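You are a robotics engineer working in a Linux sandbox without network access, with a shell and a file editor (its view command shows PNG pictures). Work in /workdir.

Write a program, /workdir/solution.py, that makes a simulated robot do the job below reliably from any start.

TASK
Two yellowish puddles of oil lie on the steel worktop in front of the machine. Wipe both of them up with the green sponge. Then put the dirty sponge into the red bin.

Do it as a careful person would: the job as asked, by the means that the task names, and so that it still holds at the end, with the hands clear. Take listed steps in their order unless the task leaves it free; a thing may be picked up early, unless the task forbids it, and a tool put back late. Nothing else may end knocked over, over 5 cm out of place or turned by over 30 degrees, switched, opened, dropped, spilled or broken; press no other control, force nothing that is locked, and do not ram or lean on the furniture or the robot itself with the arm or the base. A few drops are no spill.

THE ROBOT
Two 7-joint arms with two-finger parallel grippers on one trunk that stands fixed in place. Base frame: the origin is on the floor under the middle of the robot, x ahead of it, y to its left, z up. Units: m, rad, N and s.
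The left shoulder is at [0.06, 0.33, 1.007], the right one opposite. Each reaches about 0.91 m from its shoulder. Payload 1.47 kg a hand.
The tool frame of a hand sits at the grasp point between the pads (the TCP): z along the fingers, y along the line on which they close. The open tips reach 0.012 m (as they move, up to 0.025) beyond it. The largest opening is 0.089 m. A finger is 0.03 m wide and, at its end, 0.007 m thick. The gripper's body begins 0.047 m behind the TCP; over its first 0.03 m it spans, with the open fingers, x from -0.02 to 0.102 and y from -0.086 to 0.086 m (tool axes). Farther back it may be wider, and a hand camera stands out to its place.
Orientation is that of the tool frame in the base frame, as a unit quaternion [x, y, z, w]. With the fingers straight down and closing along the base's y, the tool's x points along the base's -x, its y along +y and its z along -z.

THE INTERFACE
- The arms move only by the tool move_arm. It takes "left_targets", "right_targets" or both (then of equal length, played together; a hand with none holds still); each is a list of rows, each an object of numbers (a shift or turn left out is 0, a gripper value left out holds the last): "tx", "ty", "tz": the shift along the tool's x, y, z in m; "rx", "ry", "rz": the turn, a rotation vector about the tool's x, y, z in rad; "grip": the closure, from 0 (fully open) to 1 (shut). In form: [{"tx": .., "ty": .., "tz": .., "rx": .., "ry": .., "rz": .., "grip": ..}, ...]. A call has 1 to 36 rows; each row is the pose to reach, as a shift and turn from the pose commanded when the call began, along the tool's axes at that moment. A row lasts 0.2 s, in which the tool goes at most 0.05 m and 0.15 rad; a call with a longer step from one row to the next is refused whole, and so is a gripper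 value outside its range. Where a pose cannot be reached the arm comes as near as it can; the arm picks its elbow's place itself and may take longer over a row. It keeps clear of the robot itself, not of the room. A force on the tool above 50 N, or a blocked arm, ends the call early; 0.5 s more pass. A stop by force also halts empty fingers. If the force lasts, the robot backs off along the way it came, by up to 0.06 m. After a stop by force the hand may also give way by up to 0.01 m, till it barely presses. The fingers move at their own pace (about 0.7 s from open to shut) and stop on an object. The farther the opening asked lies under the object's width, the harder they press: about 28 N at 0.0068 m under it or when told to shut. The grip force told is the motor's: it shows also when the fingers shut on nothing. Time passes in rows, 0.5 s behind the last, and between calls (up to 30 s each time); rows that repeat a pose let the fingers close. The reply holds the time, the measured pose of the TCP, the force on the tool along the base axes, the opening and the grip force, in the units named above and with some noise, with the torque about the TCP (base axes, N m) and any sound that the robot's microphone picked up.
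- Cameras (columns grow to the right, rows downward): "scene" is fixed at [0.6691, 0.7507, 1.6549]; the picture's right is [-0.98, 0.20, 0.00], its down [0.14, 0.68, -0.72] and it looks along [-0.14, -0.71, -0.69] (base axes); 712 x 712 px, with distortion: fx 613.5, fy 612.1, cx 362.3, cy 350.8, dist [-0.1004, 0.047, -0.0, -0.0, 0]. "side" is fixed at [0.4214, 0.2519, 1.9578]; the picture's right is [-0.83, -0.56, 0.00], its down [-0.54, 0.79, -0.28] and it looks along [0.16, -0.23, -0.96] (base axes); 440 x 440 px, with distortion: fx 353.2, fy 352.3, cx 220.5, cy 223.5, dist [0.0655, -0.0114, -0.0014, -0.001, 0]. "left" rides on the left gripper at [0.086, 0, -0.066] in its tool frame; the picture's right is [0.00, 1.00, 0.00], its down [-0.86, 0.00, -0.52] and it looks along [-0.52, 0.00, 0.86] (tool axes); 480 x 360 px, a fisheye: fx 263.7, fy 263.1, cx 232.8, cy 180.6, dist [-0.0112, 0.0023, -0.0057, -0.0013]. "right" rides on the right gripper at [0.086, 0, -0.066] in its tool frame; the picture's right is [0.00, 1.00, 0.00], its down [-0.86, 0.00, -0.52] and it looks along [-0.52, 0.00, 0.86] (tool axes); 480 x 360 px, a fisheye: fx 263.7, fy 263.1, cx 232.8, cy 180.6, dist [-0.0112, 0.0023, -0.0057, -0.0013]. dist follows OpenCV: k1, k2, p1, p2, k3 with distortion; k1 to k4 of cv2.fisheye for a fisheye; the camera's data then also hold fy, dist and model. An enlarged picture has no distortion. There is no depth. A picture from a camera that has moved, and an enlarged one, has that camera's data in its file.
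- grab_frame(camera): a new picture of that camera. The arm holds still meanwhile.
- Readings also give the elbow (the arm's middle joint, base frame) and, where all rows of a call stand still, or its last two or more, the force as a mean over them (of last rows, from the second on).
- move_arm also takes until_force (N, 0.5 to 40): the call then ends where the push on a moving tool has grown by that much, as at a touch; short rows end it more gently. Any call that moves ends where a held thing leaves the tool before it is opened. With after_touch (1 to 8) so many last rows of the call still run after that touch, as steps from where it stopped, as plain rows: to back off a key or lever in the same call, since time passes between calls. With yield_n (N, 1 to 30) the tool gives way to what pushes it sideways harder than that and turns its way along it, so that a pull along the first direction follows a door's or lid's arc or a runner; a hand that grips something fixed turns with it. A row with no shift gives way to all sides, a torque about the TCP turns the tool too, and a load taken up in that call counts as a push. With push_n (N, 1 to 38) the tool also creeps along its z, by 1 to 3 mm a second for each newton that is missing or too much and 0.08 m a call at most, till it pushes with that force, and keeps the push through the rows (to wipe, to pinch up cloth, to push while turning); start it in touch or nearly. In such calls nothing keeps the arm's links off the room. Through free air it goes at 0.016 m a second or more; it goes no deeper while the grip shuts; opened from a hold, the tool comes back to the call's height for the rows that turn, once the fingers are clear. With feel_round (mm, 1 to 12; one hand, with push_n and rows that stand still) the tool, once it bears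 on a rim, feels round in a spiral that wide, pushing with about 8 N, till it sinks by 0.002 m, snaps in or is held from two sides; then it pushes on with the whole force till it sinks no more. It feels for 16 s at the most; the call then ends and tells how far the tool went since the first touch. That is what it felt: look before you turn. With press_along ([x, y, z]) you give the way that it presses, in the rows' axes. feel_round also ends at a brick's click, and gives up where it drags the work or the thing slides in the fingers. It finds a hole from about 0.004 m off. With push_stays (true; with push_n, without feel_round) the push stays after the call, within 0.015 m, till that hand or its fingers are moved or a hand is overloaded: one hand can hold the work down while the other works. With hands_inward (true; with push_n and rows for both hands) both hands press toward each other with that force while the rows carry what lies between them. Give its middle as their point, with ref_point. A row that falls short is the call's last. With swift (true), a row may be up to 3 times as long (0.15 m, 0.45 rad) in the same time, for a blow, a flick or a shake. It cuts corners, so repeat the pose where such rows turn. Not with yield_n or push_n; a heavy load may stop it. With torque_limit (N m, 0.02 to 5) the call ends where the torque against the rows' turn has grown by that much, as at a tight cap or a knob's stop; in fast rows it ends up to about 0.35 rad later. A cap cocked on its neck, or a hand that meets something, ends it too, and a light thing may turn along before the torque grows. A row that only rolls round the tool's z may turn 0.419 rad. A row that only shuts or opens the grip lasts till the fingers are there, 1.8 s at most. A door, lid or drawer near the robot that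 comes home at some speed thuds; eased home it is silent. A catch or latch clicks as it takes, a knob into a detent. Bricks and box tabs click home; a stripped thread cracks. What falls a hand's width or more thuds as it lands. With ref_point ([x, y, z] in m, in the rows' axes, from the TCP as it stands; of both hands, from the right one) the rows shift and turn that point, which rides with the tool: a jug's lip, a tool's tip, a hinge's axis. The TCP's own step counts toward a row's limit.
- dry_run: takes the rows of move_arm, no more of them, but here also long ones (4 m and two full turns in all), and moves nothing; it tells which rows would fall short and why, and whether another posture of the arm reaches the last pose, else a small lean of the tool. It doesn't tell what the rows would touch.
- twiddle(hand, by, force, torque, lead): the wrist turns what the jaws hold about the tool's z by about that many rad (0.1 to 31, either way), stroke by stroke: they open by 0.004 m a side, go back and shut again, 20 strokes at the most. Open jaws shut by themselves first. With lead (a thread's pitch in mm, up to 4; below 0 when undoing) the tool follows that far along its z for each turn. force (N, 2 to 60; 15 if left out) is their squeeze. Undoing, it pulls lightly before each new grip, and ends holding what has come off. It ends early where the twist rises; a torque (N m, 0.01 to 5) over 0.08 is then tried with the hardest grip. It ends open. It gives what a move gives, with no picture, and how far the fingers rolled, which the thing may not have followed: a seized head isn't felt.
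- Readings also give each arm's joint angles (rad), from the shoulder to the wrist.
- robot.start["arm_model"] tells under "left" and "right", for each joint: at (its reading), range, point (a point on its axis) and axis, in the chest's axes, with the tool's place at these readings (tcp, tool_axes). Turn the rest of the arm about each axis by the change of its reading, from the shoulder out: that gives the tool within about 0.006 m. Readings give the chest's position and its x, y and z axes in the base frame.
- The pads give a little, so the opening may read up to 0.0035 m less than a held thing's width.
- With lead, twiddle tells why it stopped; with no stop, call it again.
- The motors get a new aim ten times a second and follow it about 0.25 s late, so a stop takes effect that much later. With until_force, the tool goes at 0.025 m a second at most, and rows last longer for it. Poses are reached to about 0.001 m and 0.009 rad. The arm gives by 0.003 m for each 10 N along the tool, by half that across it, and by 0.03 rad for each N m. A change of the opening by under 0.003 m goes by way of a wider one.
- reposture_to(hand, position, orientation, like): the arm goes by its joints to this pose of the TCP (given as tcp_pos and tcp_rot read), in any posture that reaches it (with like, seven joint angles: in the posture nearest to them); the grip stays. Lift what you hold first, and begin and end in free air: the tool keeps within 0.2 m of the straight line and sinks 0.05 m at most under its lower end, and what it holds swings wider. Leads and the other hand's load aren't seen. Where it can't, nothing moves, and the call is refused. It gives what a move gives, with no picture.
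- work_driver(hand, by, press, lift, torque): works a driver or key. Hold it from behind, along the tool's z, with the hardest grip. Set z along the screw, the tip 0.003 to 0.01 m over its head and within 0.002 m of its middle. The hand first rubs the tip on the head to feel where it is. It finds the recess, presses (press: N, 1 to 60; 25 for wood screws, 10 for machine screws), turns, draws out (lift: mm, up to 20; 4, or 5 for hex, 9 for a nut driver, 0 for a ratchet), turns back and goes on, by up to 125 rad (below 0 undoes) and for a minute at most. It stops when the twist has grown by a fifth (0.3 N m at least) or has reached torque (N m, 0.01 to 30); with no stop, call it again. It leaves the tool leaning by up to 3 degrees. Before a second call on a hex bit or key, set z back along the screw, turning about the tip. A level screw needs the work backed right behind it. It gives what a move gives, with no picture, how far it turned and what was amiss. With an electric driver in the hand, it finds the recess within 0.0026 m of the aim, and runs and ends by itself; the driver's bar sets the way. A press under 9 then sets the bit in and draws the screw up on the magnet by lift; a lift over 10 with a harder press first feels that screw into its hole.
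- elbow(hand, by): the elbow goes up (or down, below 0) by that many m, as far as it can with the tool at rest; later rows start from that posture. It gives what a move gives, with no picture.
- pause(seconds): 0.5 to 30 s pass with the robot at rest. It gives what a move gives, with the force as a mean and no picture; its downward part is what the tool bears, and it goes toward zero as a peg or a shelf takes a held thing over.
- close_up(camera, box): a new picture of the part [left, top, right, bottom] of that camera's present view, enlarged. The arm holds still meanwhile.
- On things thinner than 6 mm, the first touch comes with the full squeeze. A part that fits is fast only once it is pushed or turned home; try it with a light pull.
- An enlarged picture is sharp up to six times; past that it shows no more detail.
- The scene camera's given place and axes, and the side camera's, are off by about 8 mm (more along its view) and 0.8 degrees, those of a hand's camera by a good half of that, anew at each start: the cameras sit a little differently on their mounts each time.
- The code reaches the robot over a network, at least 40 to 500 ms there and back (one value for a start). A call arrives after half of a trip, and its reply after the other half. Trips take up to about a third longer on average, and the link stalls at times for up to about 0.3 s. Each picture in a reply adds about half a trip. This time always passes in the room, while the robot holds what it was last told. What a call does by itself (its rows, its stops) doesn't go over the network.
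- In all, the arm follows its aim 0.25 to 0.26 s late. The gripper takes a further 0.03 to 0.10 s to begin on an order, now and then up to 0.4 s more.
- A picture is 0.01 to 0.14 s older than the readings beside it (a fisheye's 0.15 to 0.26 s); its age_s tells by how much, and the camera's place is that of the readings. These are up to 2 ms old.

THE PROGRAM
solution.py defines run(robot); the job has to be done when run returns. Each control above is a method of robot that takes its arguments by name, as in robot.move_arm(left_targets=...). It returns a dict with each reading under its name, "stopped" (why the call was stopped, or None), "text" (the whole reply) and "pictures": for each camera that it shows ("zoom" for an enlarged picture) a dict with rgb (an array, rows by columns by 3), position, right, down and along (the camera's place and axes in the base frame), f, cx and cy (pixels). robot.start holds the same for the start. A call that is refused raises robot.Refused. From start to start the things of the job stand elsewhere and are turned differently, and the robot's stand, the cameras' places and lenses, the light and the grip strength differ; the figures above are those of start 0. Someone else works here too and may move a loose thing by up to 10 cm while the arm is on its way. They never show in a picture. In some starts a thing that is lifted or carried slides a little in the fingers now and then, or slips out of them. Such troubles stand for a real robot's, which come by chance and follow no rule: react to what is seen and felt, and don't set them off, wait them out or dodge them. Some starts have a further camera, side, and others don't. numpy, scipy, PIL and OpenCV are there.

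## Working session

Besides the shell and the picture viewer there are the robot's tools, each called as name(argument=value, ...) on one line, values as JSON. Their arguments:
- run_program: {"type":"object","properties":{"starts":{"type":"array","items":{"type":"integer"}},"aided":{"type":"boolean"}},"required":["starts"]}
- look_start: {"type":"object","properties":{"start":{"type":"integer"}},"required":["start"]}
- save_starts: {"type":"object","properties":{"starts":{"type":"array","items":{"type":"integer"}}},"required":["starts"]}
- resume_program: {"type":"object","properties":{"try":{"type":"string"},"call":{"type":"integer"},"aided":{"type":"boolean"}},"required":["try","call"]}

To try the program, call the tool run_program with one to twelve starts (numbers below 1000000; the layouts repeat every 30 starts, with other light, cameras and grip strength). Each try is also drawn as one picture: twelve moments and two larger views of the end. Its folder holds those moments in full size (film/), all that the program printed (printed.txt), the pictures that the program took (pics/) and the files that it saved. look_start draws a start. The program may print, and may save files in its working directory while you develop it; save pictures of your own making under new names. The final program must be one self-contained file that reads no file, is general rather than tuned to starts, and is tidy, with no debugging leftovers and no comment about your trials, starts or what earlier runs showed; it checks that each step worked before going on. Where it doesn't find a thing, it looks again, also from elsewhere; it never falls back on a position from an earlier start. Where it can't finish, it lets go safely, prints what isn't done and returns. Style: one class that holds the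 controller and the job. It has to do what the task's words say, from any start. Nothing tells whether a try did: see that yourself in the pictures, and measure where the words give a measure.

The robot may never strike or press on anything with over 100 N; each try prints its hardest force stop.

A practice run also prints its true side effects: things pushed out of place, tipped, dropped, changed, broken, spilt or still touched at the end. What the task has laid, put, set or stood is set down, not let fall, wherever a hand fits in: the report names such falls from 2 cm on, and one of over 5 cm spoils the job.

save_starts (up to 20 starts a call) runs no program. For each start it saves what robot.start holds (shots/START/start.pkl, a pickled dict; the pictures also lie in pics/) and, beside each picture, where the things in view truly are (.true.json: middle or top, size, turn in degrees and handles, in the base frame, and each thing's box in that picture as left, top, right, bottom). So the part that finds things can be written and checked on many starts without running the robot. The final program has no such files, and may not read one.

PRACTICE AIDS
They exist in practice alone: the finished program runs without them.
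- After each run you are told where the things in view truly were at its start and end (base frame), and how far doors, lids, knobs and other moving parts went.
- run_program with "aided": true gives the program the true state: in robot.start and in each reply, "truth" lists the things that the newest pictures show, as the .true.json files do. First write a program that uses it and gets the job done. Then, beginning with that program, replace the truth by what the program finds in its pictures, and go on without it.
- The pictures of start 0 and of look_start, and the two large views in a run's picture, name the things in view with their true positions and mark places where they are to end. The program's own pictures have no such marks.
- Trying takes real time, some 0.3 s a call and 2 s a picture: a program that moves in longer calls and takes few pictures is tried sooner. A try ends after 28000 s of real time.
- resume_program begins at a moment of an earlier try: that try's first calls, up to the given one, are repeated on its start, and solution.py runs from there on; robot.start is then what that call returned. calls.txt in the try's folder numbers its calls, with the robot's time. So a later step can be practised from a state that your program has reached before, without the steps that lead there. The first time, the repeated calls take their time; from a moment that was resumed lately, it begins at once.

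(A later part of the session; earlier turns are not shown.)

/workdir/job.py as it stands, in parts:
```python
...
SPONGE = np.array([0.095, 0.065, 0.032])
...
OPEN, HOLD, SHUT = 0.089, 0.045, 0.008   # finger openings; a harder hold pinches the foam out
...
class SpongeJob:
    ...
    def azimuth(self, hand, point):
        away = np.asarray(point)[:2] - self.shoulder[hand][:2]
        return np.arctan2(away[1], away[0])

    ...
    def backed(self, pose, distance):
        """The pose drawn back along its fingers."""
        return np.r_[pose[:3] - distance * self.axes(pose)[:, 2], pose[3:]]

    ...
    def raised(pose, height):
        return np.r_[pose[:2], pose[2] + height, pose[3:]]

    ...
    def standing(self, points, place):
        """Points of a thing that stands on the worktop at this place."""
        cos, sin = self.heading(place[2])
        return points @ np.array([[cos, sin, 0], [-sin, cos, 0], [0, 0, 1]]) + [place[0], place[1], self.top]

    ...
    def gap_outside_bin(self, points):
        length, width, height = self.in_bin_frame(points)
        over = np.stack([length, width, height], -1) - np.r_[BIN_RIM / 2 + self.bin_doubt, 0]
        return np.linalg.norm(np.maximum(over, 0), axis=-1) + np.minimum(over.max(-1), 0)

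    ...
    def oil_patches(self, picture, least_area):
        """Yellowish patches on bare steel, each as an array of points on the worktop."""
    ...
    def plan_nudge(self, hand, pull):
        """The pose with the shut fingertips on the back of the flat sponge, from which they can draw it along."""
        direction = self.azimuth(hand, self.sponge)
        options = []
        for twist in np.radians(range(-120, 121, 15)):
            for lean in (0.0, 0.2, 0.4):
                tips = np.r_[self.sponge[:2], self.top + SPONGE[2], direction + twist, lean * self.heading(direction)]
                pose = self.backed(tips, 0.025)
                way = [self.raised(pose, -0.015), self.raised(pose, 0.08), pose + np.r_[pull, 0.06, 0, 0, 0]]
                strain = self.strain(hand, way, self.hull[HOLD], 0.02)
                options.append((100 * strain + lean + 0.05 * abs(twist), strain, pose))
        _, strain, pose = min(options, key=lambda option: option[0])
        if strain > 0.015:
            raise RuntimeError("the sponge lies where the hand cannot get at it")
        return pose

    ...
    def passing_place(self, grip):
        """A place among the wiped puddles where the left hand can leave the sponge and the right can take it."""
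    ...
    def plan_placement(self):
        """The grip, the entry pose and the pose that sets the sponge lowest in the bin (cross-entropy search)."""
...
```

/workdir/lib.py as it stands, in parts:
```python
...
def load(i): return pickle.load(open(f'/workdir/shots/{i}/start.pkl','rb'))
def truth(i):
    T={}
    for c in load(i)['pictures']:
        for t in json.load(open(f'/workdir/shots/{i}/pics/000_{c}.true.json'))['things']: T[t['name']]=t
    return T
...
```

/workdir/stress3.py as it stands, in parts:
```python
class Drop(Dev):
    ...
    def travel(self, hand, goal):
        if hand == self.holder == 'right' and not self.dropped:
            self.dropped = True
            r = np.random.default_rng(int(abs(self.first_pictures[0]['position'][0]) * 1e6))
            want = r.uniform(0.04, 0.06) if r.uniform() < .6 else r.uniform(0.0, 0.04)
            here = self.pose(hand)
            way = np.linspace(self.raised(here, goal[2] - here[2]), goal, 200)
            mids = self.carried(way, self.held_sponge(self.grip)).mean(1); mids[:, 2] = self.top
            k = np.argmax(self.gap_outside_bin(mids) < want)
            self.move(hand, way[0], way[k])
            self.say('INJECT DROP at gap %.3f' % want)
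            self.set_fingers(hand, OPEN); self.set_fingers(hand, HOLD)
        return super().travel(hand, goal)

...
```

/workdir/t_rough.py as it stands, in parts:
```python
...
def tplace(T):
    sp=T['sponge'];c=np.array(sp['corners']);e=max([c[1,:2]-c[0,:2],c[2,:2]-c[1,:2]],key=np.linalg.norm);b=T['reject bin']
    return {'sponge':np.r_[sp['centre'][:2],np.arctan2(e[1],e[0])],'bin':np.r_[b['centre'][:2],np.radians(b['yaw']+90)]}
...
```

```bash
cd /workdir && python3 - <<'E'
s=open('job.py').read()
old=s[s.index("        direction = self.azimuth(hand, self.sponge)\n        options = []\n        for twist in np.radians(range(-120, 121, 15)):"):s.index("        _, strain, pose = min(options, key=lambda option: option[0])\n        if strain > 0.015:")]
new='''        direction = self.azimuth(hand, self.sponge)
        options = []
        for twist in np.radians(range(-120, 121, 20)):
            for lean in np.mgrid[-0.4:0.5:0.2, -0.4:0.5:0.2].reshape(2, -1).T:
                pose = self.backed(np.r_[self.sponge[:2], self.top + SPONGE[2], direction + twist, lean], 0.025)
                way = [self.raised(pose, -0.015), self.raised(pose, 0.08), pose + np.r_[pull, 0.06, 0, 0, 0]]
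                strain = self.strain(hand, way, self.hull[HOLD], 0.02)
                options.append((100 * strain + np.linalg.norm(lean) + 0.05 * abs(twist), strain, pose))
'''
s=s.replace(old,new)
open('job.py','w').write(s)
E
cat t_plan4.py | head -30; cat lib.py; cat t_rough.py
cat > t_nudge.py <<'E'
import types,time
from lib import *
import job
from t_rough import tplace
rng=np.random.default_rng(0);bad=0;n=0
for i in range(30):
    J=job.SpongeJob(types.SimpleNamespace(start=load(i)));T=tplace(truth(i));J.bin=T['bin']
    P=[p for p in J.first_pictures if p['camera']=='right'][0]
    J.puddles=[p.mean(0) for p in J.oil_patches(P,8e-4) if abs(p.mean(0)[1])<.25][:2]
    g,e,goal=J.plan_placement();pp=J.passing_place(g);out=[]
    for k in range(12):
        while 1:
            f=rng.uniform(0,1);c=np.r_[pp[:2]+f*(J.bin[:2]-pp[:2])+rng.normal(size=2)*.025,rng.uniform(0,np.pi)]
            gap=J.gap_outside_bin(J.standing(J.shape['sponge'],c)).min()
            if -.005<gap<.04:break
        J.sponge=c;fs=np.mean(J.puddles,0)+[0,.15]-c[:2];t=time.time();n+=1
        try: p=J.plan_nudge('right',.08*fs/np.linalg.norm(fs));out.append('%.1f'%np.linalg.norm(p[4:]))
        except RuntimeError: out.append('X%s'%c.round(2));bad+=1
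    print(i,J.bin.round(2),out,'%.2f'%(time.time()-t),flush=True)
print(bad,n)
E
python3 t_nudge.py
```

```text
from t_rough import *
import sys
base=open('job.py').read().replace("        room = np.minimum(","        self.info = dict(drop=drop, hand=hand_gap, sponge=sponge_gap, floor=floor_gap, rub=rub, roll=self.axes(poses)[:, 2, 1], over=too_far)\n        room = np.minimum(").replace("        plan = plans[costs.argmin()]\n","        plan = plans[costs.argmin()]\n        self.plan=plan\n        self.info = {k: round(float(v[costs.argmin()]), 3) for k, v in self.info.items()}\n")
def variant(*reps):
    s=base
    for a,b in reps:
        assert a in s,a
        s=s.replace(a,b)
    M=types.ModuleType('M');exec(s,M.__dict__);return M
H="0.75, 0.02, 0.008, 1.3]"
V={'now':[], 'tilt1.0':[(H,"1.0, 0.02, 0.008, 1.3]")],'off.032':[(H,"0.75, 0.032, 0.008, 1.3]")],
   'both':[(H,"1.05, 0.032, 0.008, 1.3]")],'both+reach':[(H,"1.05, 0.032, 0.008, 1.3]"),("MAX_STRETCH = 0.638","MAX_STRETCH = 0.644")],
   'both1.25':[(H,"1.25, 0.035, 0.008, 1.3]")],
   'reach':[("MAX_STRETCH = 0.638","MAX_STRETCH = 0.644")]}
if __name__=='__main__':
  for name,r in V.items():
    M=variant(*r)
    for i in (26,2,1):
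        J=M.SpongeJob(types.SimpleNamespace(start=load(i)));J.bin=tplace(truth(i))['bin']
        g,e,p=J.plan_placement()
        H_=J.hull[M.OPEN];gap=J.gap_inside_bin(J.carried(p,H_))
        print(name,i,'al %.0f d %.3f rise %.3f yaw %.0f lean'%(np.degrees(g[0]),g[1],g[2],np.degrees(p[3])),np.degrees(p[4:]).round(),'slant %.2f'%J.plan[9],str(J.info).replace("'",""),'tight',H_[gap<0.007].round(3).tolist()[:4])
import pickle,json,numpy as np,cv2
def load(i): return pickle.load(open(f'/workdir/shots/{i}/start.pkl','rb'))
def truth(i):
    T={}
    for c in load(i)['pictures']:
        for t in json.load(open(f'/workdir/shots/{i}/pics/000_{c}.true.json'))['things']: T[t['name']]=t
    return T
def loadpic(path):
    p=json.load(open(path.replace('.png','.json')))
    p['rgb']=cv2.imread(path)[:,:,::-1].copy()
    return p
def project(p,X):
    X=np.asarray(X,float)
    d=X-np.asarray(p['position'])
    x,y,z=d@np.asarray(p['right']),d@np.asarray(p['down']),d@np.asarray(p['along'])
    k=p.get('dist')
    if p.get('model')=='fisheye':
        r=np.hypot(x,y)+1e-12;t=np.arctan2(r,z);t2=t*t
        s=t*(1+t2*(k[0]+t2*(k[1]+t2*(k[2]+t2*k[3]))))/r
        a,b=x*s,y*s
    else:
        a,b=x/z,y/z
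        if k is not None:
            r2=a*a+b*b;s=1+r2*(k[0]+r2*(k[1]+r2*k[4]))
            a,b=a*s+2*k[2]*a*b+k[3]*(r2+2*a*a),b*s+k[2]*(r2+2*b*b)+2*k[3]*a*b
    return np.stack([p['cx']+p['f']*a,p['cy']+p.get('fy',p['f'])*b],-1)
def top(p,z=0.82,xr=(0.35,1.15),yr=(-0.8,0.8),res=0.002):
    xs=np.arange(xr[1],xr[0],-res);ys=np.arange(yr[1],yr[0],-res)
    G=np.stack(np.broadcast_arrays(xs[:,None],ys[None,:],z),-1)
    uv=project(p,G).astype(np.float32)
    return cv2.remap(np.ascontiguousarray(p['rgb'][:,:,::-1]),uv[...,0],uv[...,1],cv2.INTER_LINEAR)
from lib import *
import job,time,types
def tplace(T):
    sp=T['sponge'];c=np.array(sp['corners']);e=max([c[1,:2]-c[0,:2],c[2,:2]-c[1,:2]],key=np.linalg.norm);b=T['reject bin']
    return {'sponge':np.r_[sp['centre'][:2],np.arctan2(e[1],e[0])],'bin':np.r_[b['centre'][:2],np.radians(b['yaw']+90)]}
if __name__=='__main__':
  for i in range(20):
    J=job.SpongeJob(types.SimpleNamespace(start=load(i)));T=tplace(truth(i));line=f'{i:2d}'
    t=time.time()
    for th in J.shape:
        line+=' |'
        for p in J.first_pictures:
            for s in J.sightings(th,p):
                line+=' %s %.0f/%.2f'%(p['camera'][:2],1000*J.apart(s['place'],T[th]),s['score'])
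    t1=time.time()-t;t=time.time()
    line+=' | '+' '.join(str(len(J.oil_patches(p,8e-4)))+'/'+str(len(J.oil_patches(p,3e-5))) for p in J.first_pictures)
    print(line,'t %.1f %.1f'%(t1,(time.time()-t)/2))
0 [ 0.76 -0.26  3.93] ['0.3', '0.2', '0.3', '0.3', '0.2', '0.3', '0.0', '0.3', '0.3', '0.3', '0.3', '0.2'] 0.09
1 [ 0.83 -0.23  4.71] ['0.6', '0.4', '0.2', '0.4', '0.2', '0.2', '0.2', '0.2', '0.2', '0.3', '0.4', '0.3'] 0.16
2 [ 0.86 -0.27  1.15] ['0.3', '0.4', '0.2', '0.4', '0.2', '0.4', '0.3', '0.2', '0.2', '0.4', '0.2', '0.2'] 0.11
3 [ 0.85 -0.22 -0.14] ['0.4', '0.3', '0.4', '0.4', '0.4', '0.4', '0.4', '0.4', '0.4', '0.4', '0.3', '0.4'] 0.12
4 [ 0.72 -0.32  3.56] ['0.2', '0.2', '0.2', '0.3', '0.2', '0.3', '0.0', '0.3', '0.3', '0.3', '0.2', '0.3'] 0.11
5 [ 0.86 -0.31  2.81] ['0.3', '0.4', '0.2', '0.4', '0.2', 'X[ 0.79 -0.21  0.17]', '0.3', '0.2', '0.3', '0.4', '0.2', '0.0'] 0.08
6 [ 0.61 -0.46  1.85] ['0.0', '0.4', '0.2', '0.0', '0.2', '0.2', '0.0', '0.4', '0.0', '0.2', '0.0', '0.0'] 0.12
7 [ 0.76 -0.19 -0.28] ['0.4', '0.3', '0.0', '0.3', '0.2', '0.3', '0.2', '0.3', '0.2', '0.3', '0.2', '0.3'] 0.09
8 [ 0.82 -0.18  3.32] ['0.4', '0.3', '0.2', '0.2', '0.3', '0.2', '0.2', '0.4', '0.2', '0.2', '0.2', '0.4'] 0.08
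9 [ 0.84 -0.27  2.91] ['0.2', '0.4', '0.2', '0.4', '0.2', '0.3', '0.3', '0.4', '0.2', '0.3', '0.2', '0.4'] 0.10
10 [ 0.7  -0.25  0.35] ['0.4', '0.0', '0.2', '0.0', '0.0', '0.3', '0.2', '0.0', '0.3', '0.0', '0.3', '0.3'] 0.08
11 [ 0.73 -0.35  0.68] ['0.2', '0.2', '0.2', '0.3', '0.6', '0.2', '0.2', '0.3', '0.0', '0.2', '0.2', '0.2'] 0.09
12 [ 0.61 -0.33  1.87] ['0.2', '0.4', '0.4', '0.2', '0.2', '0.0', '0.2', '0.0', '0.3', '0.0', '0.0', '0.2'] 0.10
13 [ 0.71 -0.18  2.64] ['0.2', '0.2', '0.3', '0.2', '0.2', '0.0', '0.3', '0.4', '0.0', '0.3', '0.0', '0.0'] 0.08
14 [ 0.65 -0.37  3.93] ['0.3', '0.2', '0.2', '0.3', '0.0', '0.0', '0.3', '0.2', '0.2', '0.0', '0.0', '0.0'] 0.08
15 [ 0.61 -0.27  1.31] ['0.3', '0.4', '0.0', '0.3', '0.3', '0.4', '0.2', '0.0', '0.2', '0.4', '0.4', '0.2'] 0.08
16 [ 0.56 -0.45 -1.47] ['0.2', '0.0', '0.2', '0.4', '0.2', '0.2', '0.2', '0.0', '0.2', '0.2', '0.3', '0.0'] 0.08
17 [ 0.56 -0.27  1.88] ['0.2', '0.0', '0.2', '0.0', '0.0', '0.4', '0.2', '0.3', '0.0', '0.4', '0.2', '0.2'] 0.08
18 [ 0.78 -0.18 -1.27] ['0.2', '0.3', '0.0', '0.4', '0.4', '0.0', '0.2', '0.2', '0.2', '0.2', '0.2', '0.0'] 0.08
19 [ 0.61 -0.26  3.94] ['0.3', '0.3', '0.2', '0.2', '0.2', '0.2', '0.0', '0.0', '0.0', '0.0', '0.0', '0.0'] 0.08
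20 [ 0.71 -0.3  -0.26] ['0.3', '0.3', '0.3', '0.3', '0.4', '0.4', '0.3', '0.2', '0.3', '0.3', '0.4', '0.2'] 0.08
21 [ 0.76 -0.2  -1.54] ['0.2', '0.2', '0.2', '0.2', '0.2', '0.2', '0.2', '0.4', '0.2', '0.2', '0.4', '0.4'] 0.08
22 [ 0.67 -0.44  2.83] ['0.4', '0.2', '0.2', '0.2', '0.0', '0.2', '0.2', '0.2', '0.2', '0.2', '0.2', '0.2'] 0.12
23 [ 0.82 -0.24  0.89] ['0.4', '0.3', '0.4', '0.2', '0.2', '0.3', '0.2', '0.4', '0.4', '0.4', '0.2', '0.3'] 0.09
24 [ 0.78 -0.28  3.49] ['0.3', '0.0', '0.3', '0.0', '0.0', '0.3', '0.0', '0.2', '0.0', '0.3', '0.0', '0.3'] 0.08
25 [ 0.85 -0.33  0.42] ['0.3', '0.3', '0.2', '0.3', '0.3', '0.2', '0.3', '0.3', '0.2', '0.2', '0.3', '0.2'] 0.08
26 [ 0.91 -0.27  1.19] ['0.4', '0.4', '0.4', '0.4', '0.4', '0.4', '0.4', '0.4', '0.4', '0.4', '0.4', '0.4'] 0.08
27 [ 0.64 -0.36  0.99] ['0.0', '0.0', '0.2', '0.2', '0.0', '0.2', '0.0', '0.2', '0.2', '0.4', '0.2', '0.2'] 0.08
28 [ 0.66 -0.36  1.38] ['0.0', '0.2', '0.0', '0.2', '0.2', '0.2', '0.2', '0.2', '0.2', '0.0', '0.4', '0.0'] 0.08
29 [ 0.63 -0.24 -0.51] ['0.4', '0.3', '0.0', '0.2', '0.0', '0.0', '0.4', '0.0', '0.2', '0.2', '0.4', '0.0'] 0.09
1 360
```

```bash
cd /workdir && grep -E "INJECT|DRAW|true" runs/017_start*/log.txt | cut -c1-200; sed -i 's/want = r.uniform(0.04, 0.06) if r.uniform() < .6 else r.uniform(0.0, 0.04)/want = r.uniform(0.005, 0.04)/' stress3.py && cat job.py dev.py stress3.py > solution.py
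```

```text
runs/017_start13/log.txt:  95.2 INJECT DROP at gap 0.048
runs/017_start13/log.txt: 110.3 DRAW [ 0.634 -0.015  3.49 ] true [ 0.634 -0.016 -2.778  0.836]
runs/017_start13/log.txt: 127.4 DRAWN [0.634 0.064 2.599] true [ 0.633  0.061 -2.778  0.836]
runs/017_start17/log.txt:  96.4 INJECT DROP at gap 0.044
runs/017_start17/log.txt: 112.4 DRAW [ 0.587 -0.092  0.123] true [ 0.586 -0.092 -3.03   0.836]
runs/017_start17/log.txt: 128.3 DRAWN [ 0.594 -0.013  0.947] true [ 0.592 -0.014 -3.03   0.836]
runs/017_start20/log.txt:  87.1 INJECT DROP at gap 0.052
runs/017_start21/log.txt:  88.1 INJECT DROP at gap 0.043
runs/017_start21/log.txt: 105.8 DRAW [ 0.686 -0.037  0.016] true [ 0.686 -0.039 -3.13   0.836]
runs/017_start21/log.txt: 119.5 DRAWN [0.684 0.018 1.485] true [ 0.685  0.014 -3.13   0.836]
runs/017_start22/log.txt: 100.5 INJECT DROP at gap 0.043
runs/017_start26/log.txt: 116.2 INJECT DROP at gap 0.059
runs/017_start28/log.txt:  88.8 INJECT DROP at gap 0.057
runs/017_start28/log.txt: 102.7 DRAW [ 0.662 -0.182 -0.079] true [ 0.663 -0.181  3.052  0.836]
runs/017_start28/log.txt: 118.7 DRAWN [ 0.663 -0.104  2.071] true [ 0.664 -0.103  3.041  0.836]
runs/017_start29/log.txt:  89.9 INJECT DROP at gap 0.046
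```

run_program(starts=[22,3,20,29,21,10,14,16,19,13], aided=true)

```text
start 22: the program ran to its end; ended at 177 s after 102 calls; force stops 0; side effects: none; picture: runs/020_start22/film.png
truly, at the start (base frame, m): sponge middle [0.735, 0.291, 0.836]; reject bin middle [0.672, -0.445, 0.882], turned 72.0 degrees
truly, at the end (base frame, m): sponge middle [0.675, -0.433, 0.84]; reject bin middle [0.672, -0.445, 0.882], turned 72.0 degrees; red cap middle [0.611, 0.579, 0.83], turned -90.0 degrees
truly, parts that move: gauge plunger slides from 0 (shut) to 45 (open) mm: -0 at the start, -0 to -0 on the way, -0 at the end; outfeed guard slides from 0 (shut) to 380 (open) mm: 0 at the start, 0 to 0 on the way, 0 at the end; reset button slides from 0 (shut) to 4 (open) mm: -0 at the start, -0 to -0 on the way, -0 at the end; emergency stop button slides from 0 (shut) to 8 (open) mm: 0 at the start, 0 to 0 on the way, 0 at the end; cycle button slides from 0 (shut) to 4 (open) mm: -0 at the start, -0 to -0 on the way, -0 at the end; fill button slides from 0 (shut) to 4 (open) mm: -0 at the start, -0 to -0 on the way, -0 at the end; dose dial turns from 0 (shut) to 90 (open) degrees: 0 at the start, 0 to 0 on the way, 0 at the end; head up button slides from 0 (shut) to 4 (open) mm: -0 at the start, -0 to -0 on the way, -0 at the end
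Done: the oil is wiped up and the sponge is in the bin.

start 3: the program ran to its end; ended at 180 s after 121 calls; force stops 0; side effects: none; picture: runs/020_start3/film.png
truly, at the start (base frame, m): sponge middle [0.792, 0.484, 0.836]; reject bin middle [0.853, -0.221, 0.882], turned -98.0 degrees
truly, at the end (base frame, m): sponge middle [0.857, -0.216, 0.84]; reject bin middle [0.853, -0.221, 0.882], turned -98.0 degrees
truly, parts that move: gauge plunger slides from 0 (shut) to 45 (open) mm: -0 at the start, -0 to -0 on the way, -0 at the end; outfeed guard slides from 0 (shut) to 380 (open) mm: 0 at the start, 0 to 0 on the way, 0 at the end; reset button slides from 0 (shut) to 4 (open) mm: -0 at the start, -0 to -0 on the way, -0 at the end; cycle button slides from 0 (shut) to 4 (open) mm: -0 at the start, -0 to -0 on the way, -0 at the end; emergency stop button slides from 0 (shut) to 8 (open) mm: 0 at the start, 0 to 0 on the way, 0 at the end; fill button slides from 0 (shut) to 4 (open) mm: -0 at the start, -0 to -0 on the way, -0 at the end; dose dial turns from 0 (shut) to 90 (open) degrees: 0 at the start, 0 to 0 on the way, 0 at the end; head up button slides from 0 (shut) to 4 (open) mm: -0 at the start, -0 to -0 on the way, -0 at the end
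Done: the oil is wiped up and the sponge is in the bin.

start 20: the program ran to its end; ended at 211 s after 142 calls; force stops 0; side effects: sponge was laid on the spill, not wiped over it; picture: runs/020_start20/film.png
truly, at the start (base frame, m): sponge middle [0.642, 0.202, 0.836]; reject bin middle [0.709, -0.302, 0.882], turned -105.0 degrees
truly, at the end (base frame, m): sponge middle [0.71, -0.302, 0.84]; reject bin middle [0.706, -0.314, 0.882], turned -103.0 degrees
truly, parts that move: gauge plunger slides from 0 (shut) to 45 (open) mm: -0 at the start, -0 to -0 on the way, -0 at the end; reset button slides from 0 (shut) to 4 (open) mm: -0 at the start, -0 to -0 on the way, -0 at the end
Done: the oil is wiped up and the sponge is in the bin.

start 29: the program ran to its end; ended at 179 s after 119 calls; force stops 0; side effects: none; picture: runs/020_start29/film.png
truly, at the start (base frame, m): sponge middle [0.59, 0.419, 0.836]; reject bin middle [0.634, -0.242, 0.882], turned -119.0 degrees
truly, at the end (base frame, m): sponge middle [0.627, -0.286, 0.84]; reject bin middle [0.614, -0.294, 0.882], turned -119.0 degrees; gauge plunger middle [0.8, -0.45, 1.096], slid to -0.0 (shut 0.0, open 0.045)
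truly, parts that move: gauge plunger slides from 0 (shut) to 45 (open) mm: -0 at the start, -0 to -0 on the way, -0 at the end; outfeed guard slides from 0 (shut) to 380 (open) mm: 0 at the start, 0 to 0 on the way, 0 at the end; reset button slides from 0 (shut) to 4 (open) mm: -0 at the start, -0 to -0 on the way, -0 at the end; cycle button slides from 0 (shut) to 4 (open) mm: -0 at the start, -0 to -0 on the way, -0 at the end; emergency stop button slides from 0 (shut) to 8 (open) mm: 0 at the start, 0 to 0 on the way, 0 at the end; fill button slides from 0 (shut) to 4 (open) mm: -0 at the start, -0 to -0 on the way, -0 at the end; dose dial turns from 0 (shut) to 90 (open) degrees: 0 at the start, 0 to 0 on the way, 0 at the end; head up button slides from 0 (shut) to 4 (open) mm: -0 at the start, -0 to -0 on the way, -0 at the end
Done: the oil is wiped up and the sponge is in the bin.

start 21: the program ran to its end; ended at 184 s after 124 calls; force stops 0; side effects: none; picture: runs/020_start21/film.png
truly, at the start (base frame, m): sponge middle [0.639, 0.298, 0.836]; reject bin middle [0.762, -0.195, 0.882], turned -178.0 degrees
truly, at the end (base frame, m): sponge middle [0.775, -0.191, 0.84]; reject bin middle [0.762, -0.195, 0.883], turned -178.0 degrees
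truly, parts that move: gauge plunger slides from 0 (shut) to 45 (open) mm: -0 at the start, -0 to -0 on the way, -0 at the end; outfeed guard slides from 0 (shut) to 380 (open) mm: 0 at the start, 0 to 0 on the way, 0 at the end; reset button slides from 0 (shut) to 4 (open) mm: -0 at the start, -0 to -0 on the way, -0 at the end; cycle button slides from 0 (shut) to 4 (open) mm: -0 at the start, -0 to -0 on the way, -0 at the end; emergency stop button slides from 0 (shut) to 8 (open) mm: 0 at the start, 0 to 0 on the way, 0 at the end
Done: the oil is wiped up and the sponge is in the bin.

start 10: the program ran to its end; ended at 165 s after 103 calls; force stops 0; side effects: sponge was laid on the spill, not wiped over it; picture: runs/020_start10/film.png
truly, at the start (base frame, m): sponge middle [0.572, 0.332, 0.836]; reject bin middle [0.7, -0.252, 0.882], turned -70.0 degrees
truly, at the end (base frame, m): sponge middle [0.705, -0.263, 0.84]; reject bin middle [0.7, -0.252, 0.882], turned -70.0 degrees; red cap middle [0.561, 0.629, 0.83], turned -90.0 degrees; gauge plunger middle [0.8, -0.5, 1.096], slid to -0.0 (shut 0.0, open 0.045)
truly, parts that move: gauge plunger slides from 0 (shut) to 45 (open) mm: -0 at the start, -0 to -0 on the way, -0 at the end; outfeed guard slides from 0 (shut) to 380 (open) mm: 0 at the start, 0 to 0 on the way, 0 at the end; reset button slides from 0 (shut) to 4 (open) mm: -0 at the start, -0 to -0 on the way, -0 at the end; cycle button slides from 0 (shut) to 4 (open) mm: -0 at the start, -0 to -0 on the way, -0 at the end; emergency stop button slides from 0 (shut) to 8 (open) mm: 0 at the start, 0 to 0 on the way, 0 at the end; fill button slides from 0 (shut) to 4 (open) mm: -0 at the start, -0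 to -0 on the way, -0 at the end
Done: the oil is wiped up and the sponge is in the bin.

start 14: the program ran to its end; ended at 205 s after 103 calls; force stops 0; side effects: sponge was laid on the spill, not wiped over it; picture: runs/020_start14/film.png
truly, at the start (base frame, m): sponge middle [0.71, 0.344, 0.836]; reject bin middle [0.653, -0.366, 0.882], turned 135.0 degrees
truly, at the end (base frame, m): sponge middle [0.661, -0.378, 0.84]; reject bin middle [0.653, -0.366, 0.882], turned 135.0 degrees; red cap middle [0.561, 0.629, 0.83], turned -90.0 degrees; gauge plunger middle [0.8, -0.5, 1.096], slid to -0.0 (shut 0.0, open 0.045)
truly, parts that move: gauge plunger slides from 0 (shut) to 45 (open) mm: -0 at the start, -0 to -0 on the way, -0 at the end; outfeed guard slides from 0 (shut) to 380 (open) mm: 0 at the start, 0 to 0 on the way, 0 at the end; reset button slides from 0 (shut) to 4 (open) mm: -0 at the start, -0 to -0 on the way, -0 at the end; emergency stop button slides from 0 (shut) to 8 (open) mm: 0 at the start, 0 to 0 on the way, 0 at the end; cycle button slides from 0 (shut) to 4 (open) mm: -0 at the start, -0 to -0 on the way, -0 at the end; fill button slides from 0 (shut) to 4 (open) mm: -0 at the start, -0 to -0 on the way, -0 at the end; dose dial turns from 0 (shut) to 90 (open) degrees: 0 at the start, 0 to 0 on the way, 0 at the end; head up button slides from 0 (shut) to 4 (open) mm: -0 at the start, -0 to -0 on the way, -0 at the end
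Done: the oil is wiped up and the sponge is in the bin.

start 16: the program ran to its end; ended at 197 s after 104 calls; force stops 0; side effects: sponge was laid on the spill, not wiped over it; picture: runs/020_start16/film.png
truly, at the start (base frame, m): sponge middle [0.723, 0.427, 0.836]; reject bin middle [0.564, -0.451, 0.882], turned -174.0 degrees; red cap middle [0.561, 0.679, 0.83], turned -90.0 degrees; red cap middle [0.561, 0.725, 0.83], turned -90.0 degrees
truly, at the end (base frame, m): sponge middle [0.581, -0.453, 0.84]; reject bin middle [0.564, -0.451, 0.882], turned -174.0 degrees; gauge plunger middle [0.8, -0.45, 1.096], slid to -0.0 (shut 0.0, open 0.045)
truly, parts that move: gauge plunger slides from 0 (shut) to 45 (open) mm: -0 at the start, -0 to -0 on the way, -0 at the end; check scale tare button slides from 0 (shut) to 2 (open) mm: -0 at the start, -0 to -0 on the way, -0 at the end; outfeed guard slides from 0 (shut) to 380 (open) mm: 0 at the start, 0 to 0 on the way, 0 at the end; reset button slides from 0 (shut) to 4 (open) mm: -0 at the start, -0 to -0 on the way, -0 at the end; cycle button slides from 0 (shut) to 4 (open) mm: -0 at the start, -0 to -0 on the way, -0 at the end; emergency stop button slides from 0 (shut) to 8 (open) mm: 0 at the start, 0 to 0 on the way, 0 at the end; fill button slides from 0 (shut) to 4 (open) mm: -0 at the start, -0 to -0 on the way, -0 at the end; dose dial turns from 0 (shut) to 90 (open) degrees: 0 at the start, 0 to 0 on the way, 0 at the end
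Done: the oil is wiped up and the sponge is in the bin.

start 19: the program ran to its end; ended at 174 s after 103 calls; force stops 0; side effects: sponge was laid on the spill, not wiped over it; picture: runs/020_start19/film.png
truly, at the start (base frame, m): sponge middle [0.589, 0.31, 0.836]; reject bin middle [0.609, -0.258, 0.882], turned 136.0 degrees
truly, at the end (base frame, m): sponge middle [0.622, -0.266, 0.84]; reject bin middle [0.609, -0.258, 0.883], turned 136.0 degrees; red cap middle [0.561, 0.579, 0.83], turned -90.0 degrees; red cap middle [0.561, 0.625, 0.83], turned -90.0 degrees; red cap middle [0.608, 0.605, 0.83], turned -90.0 degrees
truly, parts that move: gauge plunger slides from 0 (shut) to 45 (open) mm: -0 at the start, -0 to -0 on the way, -0 at the end; reset button slides from 0 (shut) to 4 (open) mm: -0 at the start, -0 to -0 on the way, -0 at the end; cycle button slides from 0 (shut) to 4 (open) mm: -0 at the start, -0 to -0 on the way, -0 at the end; emergency stop button slides from 0 (shut) to 8 (open) mm: 0 at the start, 0 to 0 on the way, 0 at the end; fill button slides from 0 (shut) to 4 (open) mm: -0 at the start, -0 to -0 on the way, -0 at the end; dose dial turns from 0 (shut) to 90 (open) degrees: 0 at the start, 0 to 0 on the way, 0 at the end
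Done: the oil is wiped up and the sponge is in the bin.

start 13: the program ran to its end; ended at 186 s after 120 calls; force stops 0; side effects: none; picture: runs/020_start13/film.png
truly, at the start (base frame, m): sponge middle [0.578, 0.36, 0.836]; reject bin middle [0.71, -0.178, 0.882], turned 61.0 degrees
truly, at the end (base frame, m): sponge middle [0.709, -0.162, 0.84]; reject bin middle [0.71, -0.178, 0.882], turned 61.0 degrees; gauge plunger middle [0.8, -0.45, 1.096], slid to -0.0 (shut 0.0, open 0.045)
truly, parts that move: gauge plunger slides from 0 (shut) to 45 (open) mm: -0 at the start, -0 to -0 on the way, -0 at the end; outfeed guard slides from 0 (shut) to 380 (open) mm: 0 at the start, 0 to 0 on the way, 0 at the end; reset button slides from 0 (shut) to 4 (open) mm: -0 at the start, -0 to -0 on the way, -0 at the end; cycle button slides from 0 (shut) to 4 (open) mm: -0 at the start, -0 to -0 on the way, -0 at the end; emergency stop button slides from 0 (shut) to 8 (open) mm: 0 at the start, 0 to 0 on the way, 0 at the end
Done: the oil is wiped up and the sponge is in the bin.
```

```bash
cd /workdir && for s in 22 3 20 29 21 10 14 16 19 13; do echo == $s; sed -n '/INJECT/,$p' runs/020_start$s/log.txt | grep -E "INJECT|NUDGE|PICK|IN BIN|moved True|SURVEY" | cut -c1-150; done; echo; sed -n '/INJECT/,$p' runs/020_start20/log.txt | cut -c1-200 | head -90
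```

```text
== 22
  96.3 INJECT DROP at gap 0.011
 106.1 IN BIN False
 113.0 NUDGE [ 0.672 -0.258  1.612] true [ 0.672 -0.259  1.615  0.836]
 129.4 NUDGED False [ 0.652 -0.181  0.118] true [ 0.673 -0.176  1.67   0.836]
 132.8 IN BIN False
 153.0 PICK right True top 0.8201
 174.2 IN BIN True
== 3
 110.8 INJECT DROP at gap 0.040
 118.1 IN BIN False
 124.2 NUDGE [ 0.77  -0.098  0.005] true [ 0.771 -0.098  3.142  0.836]
 139.8 NUDGED False [ 0.751 -0.032  1.363] true [ 0.727 -0.011 -3.13   0.836]
 143.1 IN BIN False
 159.3 PICK right True top 0.8202
 176.1 IN BIN True
== 20
  86.5 INJECT DROP at gap 0.026
  95.5 IN BIN False
 102.3 NUDGE [ 0.734 -0.084  1.463] true [ 0.734 -0.084 -1.683  0.836]
 117.2 NUDGED False [ 0.71  -0.015  0.349] true [ 0.741 -0.04  -1.648  0.836]
 120.3 IN BIN False
 137.3 PICK right True top 0.8198
 140.5 bin moved True ERR 4.0 11.1 mm -1.9 deg
 153.4 bin moved True ERR 4.0 11.1 mm -1.9 deg
 169.5 SURVEY bin [ 0.707 -0.315 -0.222] ERR 1.1 -1.0 mm 0.3 deg mount [ 3.7 -1.  -7.  -2.1  5.2  1. ]
 173.1 IN BIN False
 189.2 PICK right True top 0.8202
 209.0 IN BIN True
== 29
  87.3 INJECT DROP at gap 0.015
  95.7 IN BIN False
  95.7 bin moved True ERR 21.0 52.9 mm 0.1 deg
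 112.3 SURVEY bin [ 0.616 -0.293 -0.508] ERR 1.9 1.0 mm -0.1 deg mount [ 2.8 -1.2 -2.7 -0.7 -3.1  4.5]
 115.9 IN BIN False
 123.9 NUDGE [ 0.694 -0.039  0.743] true [ 0.694 -0.04  -2.396  0.836]
 138.9 NUDGED False [0.658 0.029 0.428] true [ 6.910e-01 -1.000e-03 -2.364e+00  8.360e-01]
 142.3 IN BIN False
 158.7 PICK right True top 0.8202
 177.0 IN BIN True
== 21
  87.5 INJECT DROP at gap 0.010
  94.8 IN BIN False
 102.1 NUDGE [0.692 0.017 2.703] true [0.692 0.016 2.703 0.836]
 117.0 NUDGED False [0.67  0.081 0.848] true [0.696 0.081 2.778 0.836]
 120.2 IN BIN False
 136.9 PICK right True top 0.8200
 163.1 PICK right True top 0.8202
 180.5 IN BIN True
== 10
  87.6 INJECT DROP at gap 0.008
  96.2 IN BIN False
 103.1 NUDGE [ 0.624 -0.083  1.967] true [ 0.624 -0.083  1.964  0.836]
 118.3 NUDGED False [ 0.607 -0.011  0.411] true [ 0.626 -0.01   1.974  0.836]
 121.3 IN BIN False
 139.2 PICK right True top 0.8203
 162.6 IN BIN True
== 14
 108.4 INJECT DROP at gap 0.015
 118.4 IN BIN False
 127.5 NUDGE [ 0.558 -0.194 -0.963] true [ 0.558 -0.195  2.174  0.836]
 146.0 NUDGED False [ 0.553 -0.12   0.269] true [ 0.572 -0.12   2.165  0.836]
 150.2 IN BIN False
 173.9 PICK right True top 0.8205
 201.4 IN BIN True
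== 16
 107.7 INJECT DROP at gap 0.010
 117.0 IN BIN False
 127.3 NUDGE [ 0.586 -0.234  2.806] true [ 0.586 -0.236  2.799  0.836]
 145.6 NUDGED False [ 0.574 -0.157  0.182] true [ 0.591 -0.153  2.728  0.836]
 149.9 IN BIN False
 171.4 PICK right True top 0.8202
 193.7 IN BIN True
== 19
  93.2 INJECT DROP at gap 0.009
 101.7 IN BIN False
 108.4 NUDGE [ 0.542 -0.085  2.146] true [ 0.542 -0.085  2.143  0.836]
 124.2 NUDGED False [ 0.551 -0.013  0.116] true [ 0.568 -0.011  2.125  0.836]
 127.7 IN BIN False
 147.4 PICK right True top 0.8202
 171.0 IN BIN True
== 13
  90.2 INJECT DROP at gap 0.018
  98.9 IN BIN False
 106.5 NUDGE [0.569 0.062 0.757] true [ 0.569  0.061 -2.372  0.852]
 120.2 NUDGED True [0.511 0.092 0.657] true [ 0.556  0.069 -2.333  0.836]
 123.4 IN BIN False
 129.3 NUDGE [0.555 0.069 0.795] true [ 0.556  0.069 -2.333  0.836]
 144.6 NUDGED False [0.569 0.129 0.678] true [ 0.608  0.111 -2.214  0.836]
 148.0 IN BIN False
 164.8 PICK right True top 0.8203
 183.5 IN BIN True

  86.5 INJECT DROP at gap 0.026
  87.7  fingers right 0.089 0.0888 0.1 [0.8, 0.0, -0.4] 
  88.9  fingers right 0.045 0.0454 0.0 [-0.3, -0.3, 0.0] 
  91.2  move r [0.707, -0.295, 0.992, 1.313, 0.087, 0.318] off [-0.0, 1.0, -1.0] 0.0 F [0.3, -0.6, 0.2] w 0.0454 0.1  
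  91.2 ABOVE 0.057 ratio 0.00 pic 21
  92.5  fingers right 0.089 0.0883 0.1 [0.8, -0.5, 0.0] 
  95.5  move r [0.628, -0.307, 1.134, 0.041, 0.47, 0.02] off [-0.0, -1.0, 1.0] 0.0 F [0.1, 0.6, 1.3] w 0.0883 0.0  
  95.5 IN BIN False
  95.5 PLAN [ 0.329 -0.015  0.   ] [ 0.713 -0.275  0.858  1.31   0.085  0.318] drop 0.000
  95.5 bin moved False ERR 1.0 -0.9 mm 0.1 deg
  99.5  move r [0.622, -0.312, 1.132, 0.033, 0.468, 0.016] off [1.0, -0.0, -1.0] 0.0 F [-0.4, 0.1, -0.6] w 0.0883 0.0  
  99.5 spot sponge 25 None
  99.5 spot sponge 26 ([0.728, -0.077, 1.455], np.float64(0.87), 'ERR -6.4 7.5 mm -0.2 deg')
 102.3  move r [0.651, -0.106, 1.13, 0.362, 0.444, 0.165] off [0.0, 0.0, -2.0] 0.0 F [-0.2, -1.0, 0.0] w 0.0883 0.0  
 102.3 spot sponge 28 ([0.734, -0.084, 1.463], np.float64(0.87), 'ERR -0.1 -0.4 mm 0.2 deg')
 102.3 NUDGE [ 0.734 -0.084  1.463] true [ 0.734 -0.084 -1.683  0.836]
 104.1  fingers right 0.008 0.0081 0.0 [0.4, -0.8, 0.4] 
 106.0  move r [0.729, -0.089, 0.957, 0.351, 0.197, 0.2] off [-0.0, 1.0, 1.0] 0.0 F [-0.2, -0.7, -0.4] w 0.0081 0.0  
 110.6  move r [0.729, -0.09, 0.875, 0.351, 0.201, 0.199] off [-0.0, -1.0, 14.0] 0.0 F [-0.5, 0.4, 1.6] w 0.0081 0.1 ['until_force'] stopped in row 20 (right hand): the force on the tool changed by as
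 113.0  move r [0.726, -0.011, 0.875, 0.349, 0.202, 0.197] off [-0.0, -1.0, -0.0] 0.0 F [0.7, -1.4, 2.8] w 0.0081 0.1  
 114.4  fingers right 0.089 0.0888 0.0 [-0.7, -0.4, 1.4] 
 115.6  move r [0.726, -0.01, 0.9, 0.351, 0.201, 0.197] off [0.0, 1.0, 0.0] 0.0 F [0.5, -0.4, -0.5] w 0.0888 0.0  
 115.6 ABOVE 0.015 ratio 0.79 pic 29
 117.2  move r [0.726, -0.012, 0.935, 0.341, 0.205, 0.194] off [0.0, -1.0, 0.0] 0.01 F [-0.4, -1.0, 0.8] w 0.0888 0.0  
 117.2 ABOVE 0.036 ratio 0.70 pic 30
 117.2 NUDGED False [ 0.71  -0.015  0.349] true [ 0.741 -0.04  -1.648  0.836]
 120.3  move r [0.628, -0.308, 1.131, 0.041, 0.47, 0.026] off [1.0, -2.0, -1.0] 0.01 F [0.1, -0.2, -0.2] w 0.0888 0.1  
 120.3 IN BIN False
 120.3 PLAN [ 0.329 -0.015  0.   ] [ 0.713 -0.275  0.858  1.31   0.085  0.318] drop 0.000
 120.3 bin moved False ERR 1.0 -0.9 mm 0.1 deg
 126.3  move r [0.637, -0.05, 1.133, 0.454, 0.42, 0.207] off [1.0, 1.0, 0.0] 0.0 F [0.1, -0.4, 0.6] w 0.0888 0.1  
 126.3 spot sponge 35 ([0.741, -0.04, 1.494], np.float64(0.86), 'ERR 0.1 -0.4 mm 0.0 deg')
 129.1  move r [0.735, -0.054, 0.936, 1.505, 0.077, 0.32] off [-1.0, 0.0, -1.0] 0.0 F [-0.6, -0.2, -0.4] w 0.0888 0.0  
 129.1 spot sponge 36 ([0.743, -0.041, 1.494], np.float64(0.8), 'ERR 1.6 -0.7 mm 0.0 deg')
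 130.5  move r [0.744, -0.026, 0.888, 1.502, 0.077, 0.327] off [1.0, -0.0, 0.0] 0.0 F [0.1, -0.3, 0.7] w 0.0888 0.1  
 133.5  move r [0.744, -0.027, 0.839, 1.502, 0.077, 0.327] off [0.0, -1.0, 14.0] 0.0 F [0.2, -0.4, 0.8] w 0.0888 0.1 ['until_force'] stopped in row 12 (right hand): the force on the tool changed by as
 134.7  move r [0.743, -0.026, 0.852, 1.502, 0.071, 0.325] off [-0.0, 0.0, 0.0] 0.0 F [-0.3, 0.1, 0.0] w 0.0888 0.0  
 135.9  fingers right 0.045 0.0473 7.0 [-0.4, -0.3, 2.5] 
 137.3  move r [0.743, -0.026, 0.884, 1.503, 0.075, 0.317] off [-1.0, 1.0, -3.0] 0.01 F [-1.0, 0.3, 0.0] w 0.0473 6.0  
 137.3 overlap 0.69 pic 37 [-1.  0.  4.]
 137.3 PICK right True top 0.8198
 140.5  move r [0.707, -0.298, 0.992, 1.311, 0.088, 0.324] off [-0.0, -2.0, -1.0] 0.01 F [0.1, 0.3, -0.1] w 0.0473 5.9  
 140.5 overlap 0.69 pic 38 [-1. -0.  4.]
 140.5 bin moved True ERR 4.0 11.1 mm -1.9 deg
 140.5 PLAN [ 0.329 -0.015  0.   ] [ 0.713 -0.275  0.858  1.31   0.085  0.318] drop 0.000
 147.4  move r [0.697, 0.039, 0.886, -0.002, 0.327, -0.006] off [0.0, 0.0, 0.0] 0.01 F [-0.4, -0.7, -0.2] w 0.0473 5.7  
 149.7  move r [0.698, 0.04, 0.857, -0.006, 0.332, 0.003] off [1.0, 2.0, 11.0] 0.01 F [0.3, -0.7, 1.5] w 0.0473 6.4 ['until_force'] stopped in row 8 (right hand): the force on the tool changed by as m
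 150.8  fingers right 0.089 0.089 0.0 [0.9, -0.5, 0.1] 
 152.1  move r [0.698, 0.04, 0.883, -0.006, 0.334, 0.005] off [1.0, 0.0, 1.0] 0.0 F [-0.1, -0.1, 0.9] w 0.089 0.1  
 152.1 ABOVE 0.015 ratio 0.77 pic 41
 153.4  move r [0.697, 0.04, 0.907, -0.006, 0.332, 0.005] off [-1.0, 0.0, -0.0] 0.0 F [0.2, -0.5, -0.3] w 0.089 0.0  
 153.4 ABOVE 0.030 ratio 0.67 pic 42
 153.4 bin moved True ERR 4.0 11.1 mm -1.9 deg
 158.5  move r [0.372, -0.397, 1.153, 0.008, -0.002, -0.002] off [2.0, -1.0, 3.0] 0.01 F [-0.5, 0.0, 0.3] w 0.089 0.1  
 161.1  move r [0.628, -0.308, 1.131, 0.035, 0.466, 0.012] off [1.0, -1.0, -1.0] 0.01 F [0.6, 0.5, -0.2] w 0.089 0.1  
 161.1 spot bin 47 ([0.707, -0.315, -0.223], np.float64(0.94), 'ERR 0.6 -0.6 mm 0.2 deg')
 164.3  move r [0.659, -0.263, 1.136, -1.213, 0.23, -0.358] off [-0.0, 1.0, 1.0] 0.01 F [0.1, 0.3, -0.4] w 0.089 0.1  
 164.3 spot bin 48 ([0.706, -0.315, -0.22], np.float64(0.95), 'ERR 0.5 -0.6 mm 0.4 deg')
 169.5  move r [0.661, -0.368, 1.135, 1.26, 0.206, 0.367] off [-1.0, -0.0, -0.0] 0.0 F [0.1, -0.3, 1.0] w 0.089 0.0  
 169.5 spot bin 49 ([0.706, -0.315, 2.919], np.float64(0.94), 'ERR 0.4 -1.0 mm 0.2 deg')
 169.5 SURVEY bin [ 0.707 -0.315 -0.222] ERR 1.1 -1.0 mm 0.3 deg mount [ 3.7 -1.  -7.  -2.1  5.2  1. ]
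 169.5 bin moved False ERR 1.1 -1.0 mm 0.3 deg
 173.1  move r [0.624, -0.317, 1.133, 0.025, 0.47, 0.016] off [-0.0, 0.0, 1.0] 0.01 F [0.5, 0.0, 0.0] w 0.089 0.1  
 173.1 IN BIN False
 173.1 PLAN [ 0.329 -0.014  0.   ] [ 0.713 -0.287  0.858  1.348  0.073  0.321] drop 0.000
 173.1 bin moved False ERR 1.1 -1.0 mm 0.3 deg
 178.5  move r [0.613, -0.001, 1.129, 0.535, 0.408, 0.235] off [1.0, 1.0, -3.0] 0.01 F [-1.0, 1.0, -0.5] w 0.089 0.0  
 178.5 spot sponge 55 ([0.684, 0.041, 3.121], np.float64(0.87), 'ERR 0.5 -0.3 mm 0.1 deg')
 180.9  move r [0.669, 0.041, 0.936, -0.02, 0.327, -0.001] off [-0.0, 0.0, 1.0] 0.01 F [0.3, 0.7, 0.6] w 0.089 0.1  
 180.9 spot sponge 56 ([0.685, 0.04, 3.118], np.float64(0.82), 'ERR 1.5 -1.3 mm -0.1 deg')
 182.3  move r [0.698, 0.04, 0.885, -0.018, 0.325, -0.011] off [-0.0, 0.0, -1.0] 0.01 F [-0.2, -0.5, -0.2] w 0.089 0.0  
 185.3  move r [0.699, 0.039, 0.836, -0.028, 0.333, -0.009] off [0.0, 0.0, 14.0] 0.0 F [0.4, -0.9, 1.5] w 0.089 0.1 ['until_force'] stopped in row 12 (right hand): the force on the tool changed by as 
 186.6  move r [0.698, 0.039, 0.851, -0.02, 0.327, -0.001] off [-0.0, -0.0, 0.0] 0.01 F [0.0, -1.0, -0.7] w 0.089 0.0  
 187.8  fingers right 0.045 0.0471 6.7 [-0.2, -0.1, 2.3] 
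 189.2  move r [0.698, 0.039, 0.884, -0.026, 0.323, -0.014] off [-0.0, 0.0, -2.0] 0.01 F [0.0, 0.3, -0.6] w 0.0466 5.6  
 189.2 overlap 0.69 pic 57 [-2. -0.  2.]
 189.2 PICK right True top 0.8202
 193.3  move r [0.709, -0.306, 0.994, 1.351, 0.077, 0.319] off [0.0, -0.0, 1.0] 0.0 F [-0.3, -0.3, 0.0] w 0.0466 5.8  
 193.3 overlap 0.69 pic 58 [-2. -0.  3.]
 193.3 bin moved False ERR 1.1 -1.0 mm 0.3 deg
 200.5  move r [0.713, -0.287, 0.857, 1.351, 0.078, 0.317] off [0.0, 1.0, 2.0] 0.01 F [-0.2, 0.0, 4.2] w 0.0472 7.0 ['until_force'] 
 201.7  fingers right 0.089 0.0892 0.1 [0.5, -0.1, -0.5] 
 202.9  move r [0.712, -0.29, 0.882, 1.348, 0.079, 0.32] off [0.0, 1.0, -1.0] 0.0 F [-0.1, 0.6, -0.2] w 0.0892 0.0  
 202.9 ABOVE 0.015 ratio 0.47 pic 61
 205.7  move r [0.708, -0.307, 0.993, 1.348, 0.074, 0.316] off [-1.0, -1.0, -0.0] 0.01 F [-0.1, 0.6, -0.9] w 0.0892 0.1  
 205.7 ABOVE 0.081 ratio 0.43 pic 62
 209.0  move r [0.626, -0.317, 1.133, 0.025, 0.47, 0.014] off [2.0, -0.0, 1.0] 0.0 F [-0.2, 0.4, -0.8] w 0.0892 0.1  
 209.0 IN BIN True
 211.4  move r [0.37, -0.395, 1.15, 0.002, 0.002, 0.004] off [-0.0, 1.0, -1.0] 0.0 F [-0.3, 0.4, -0.9] w 0.0892 0.0  
```

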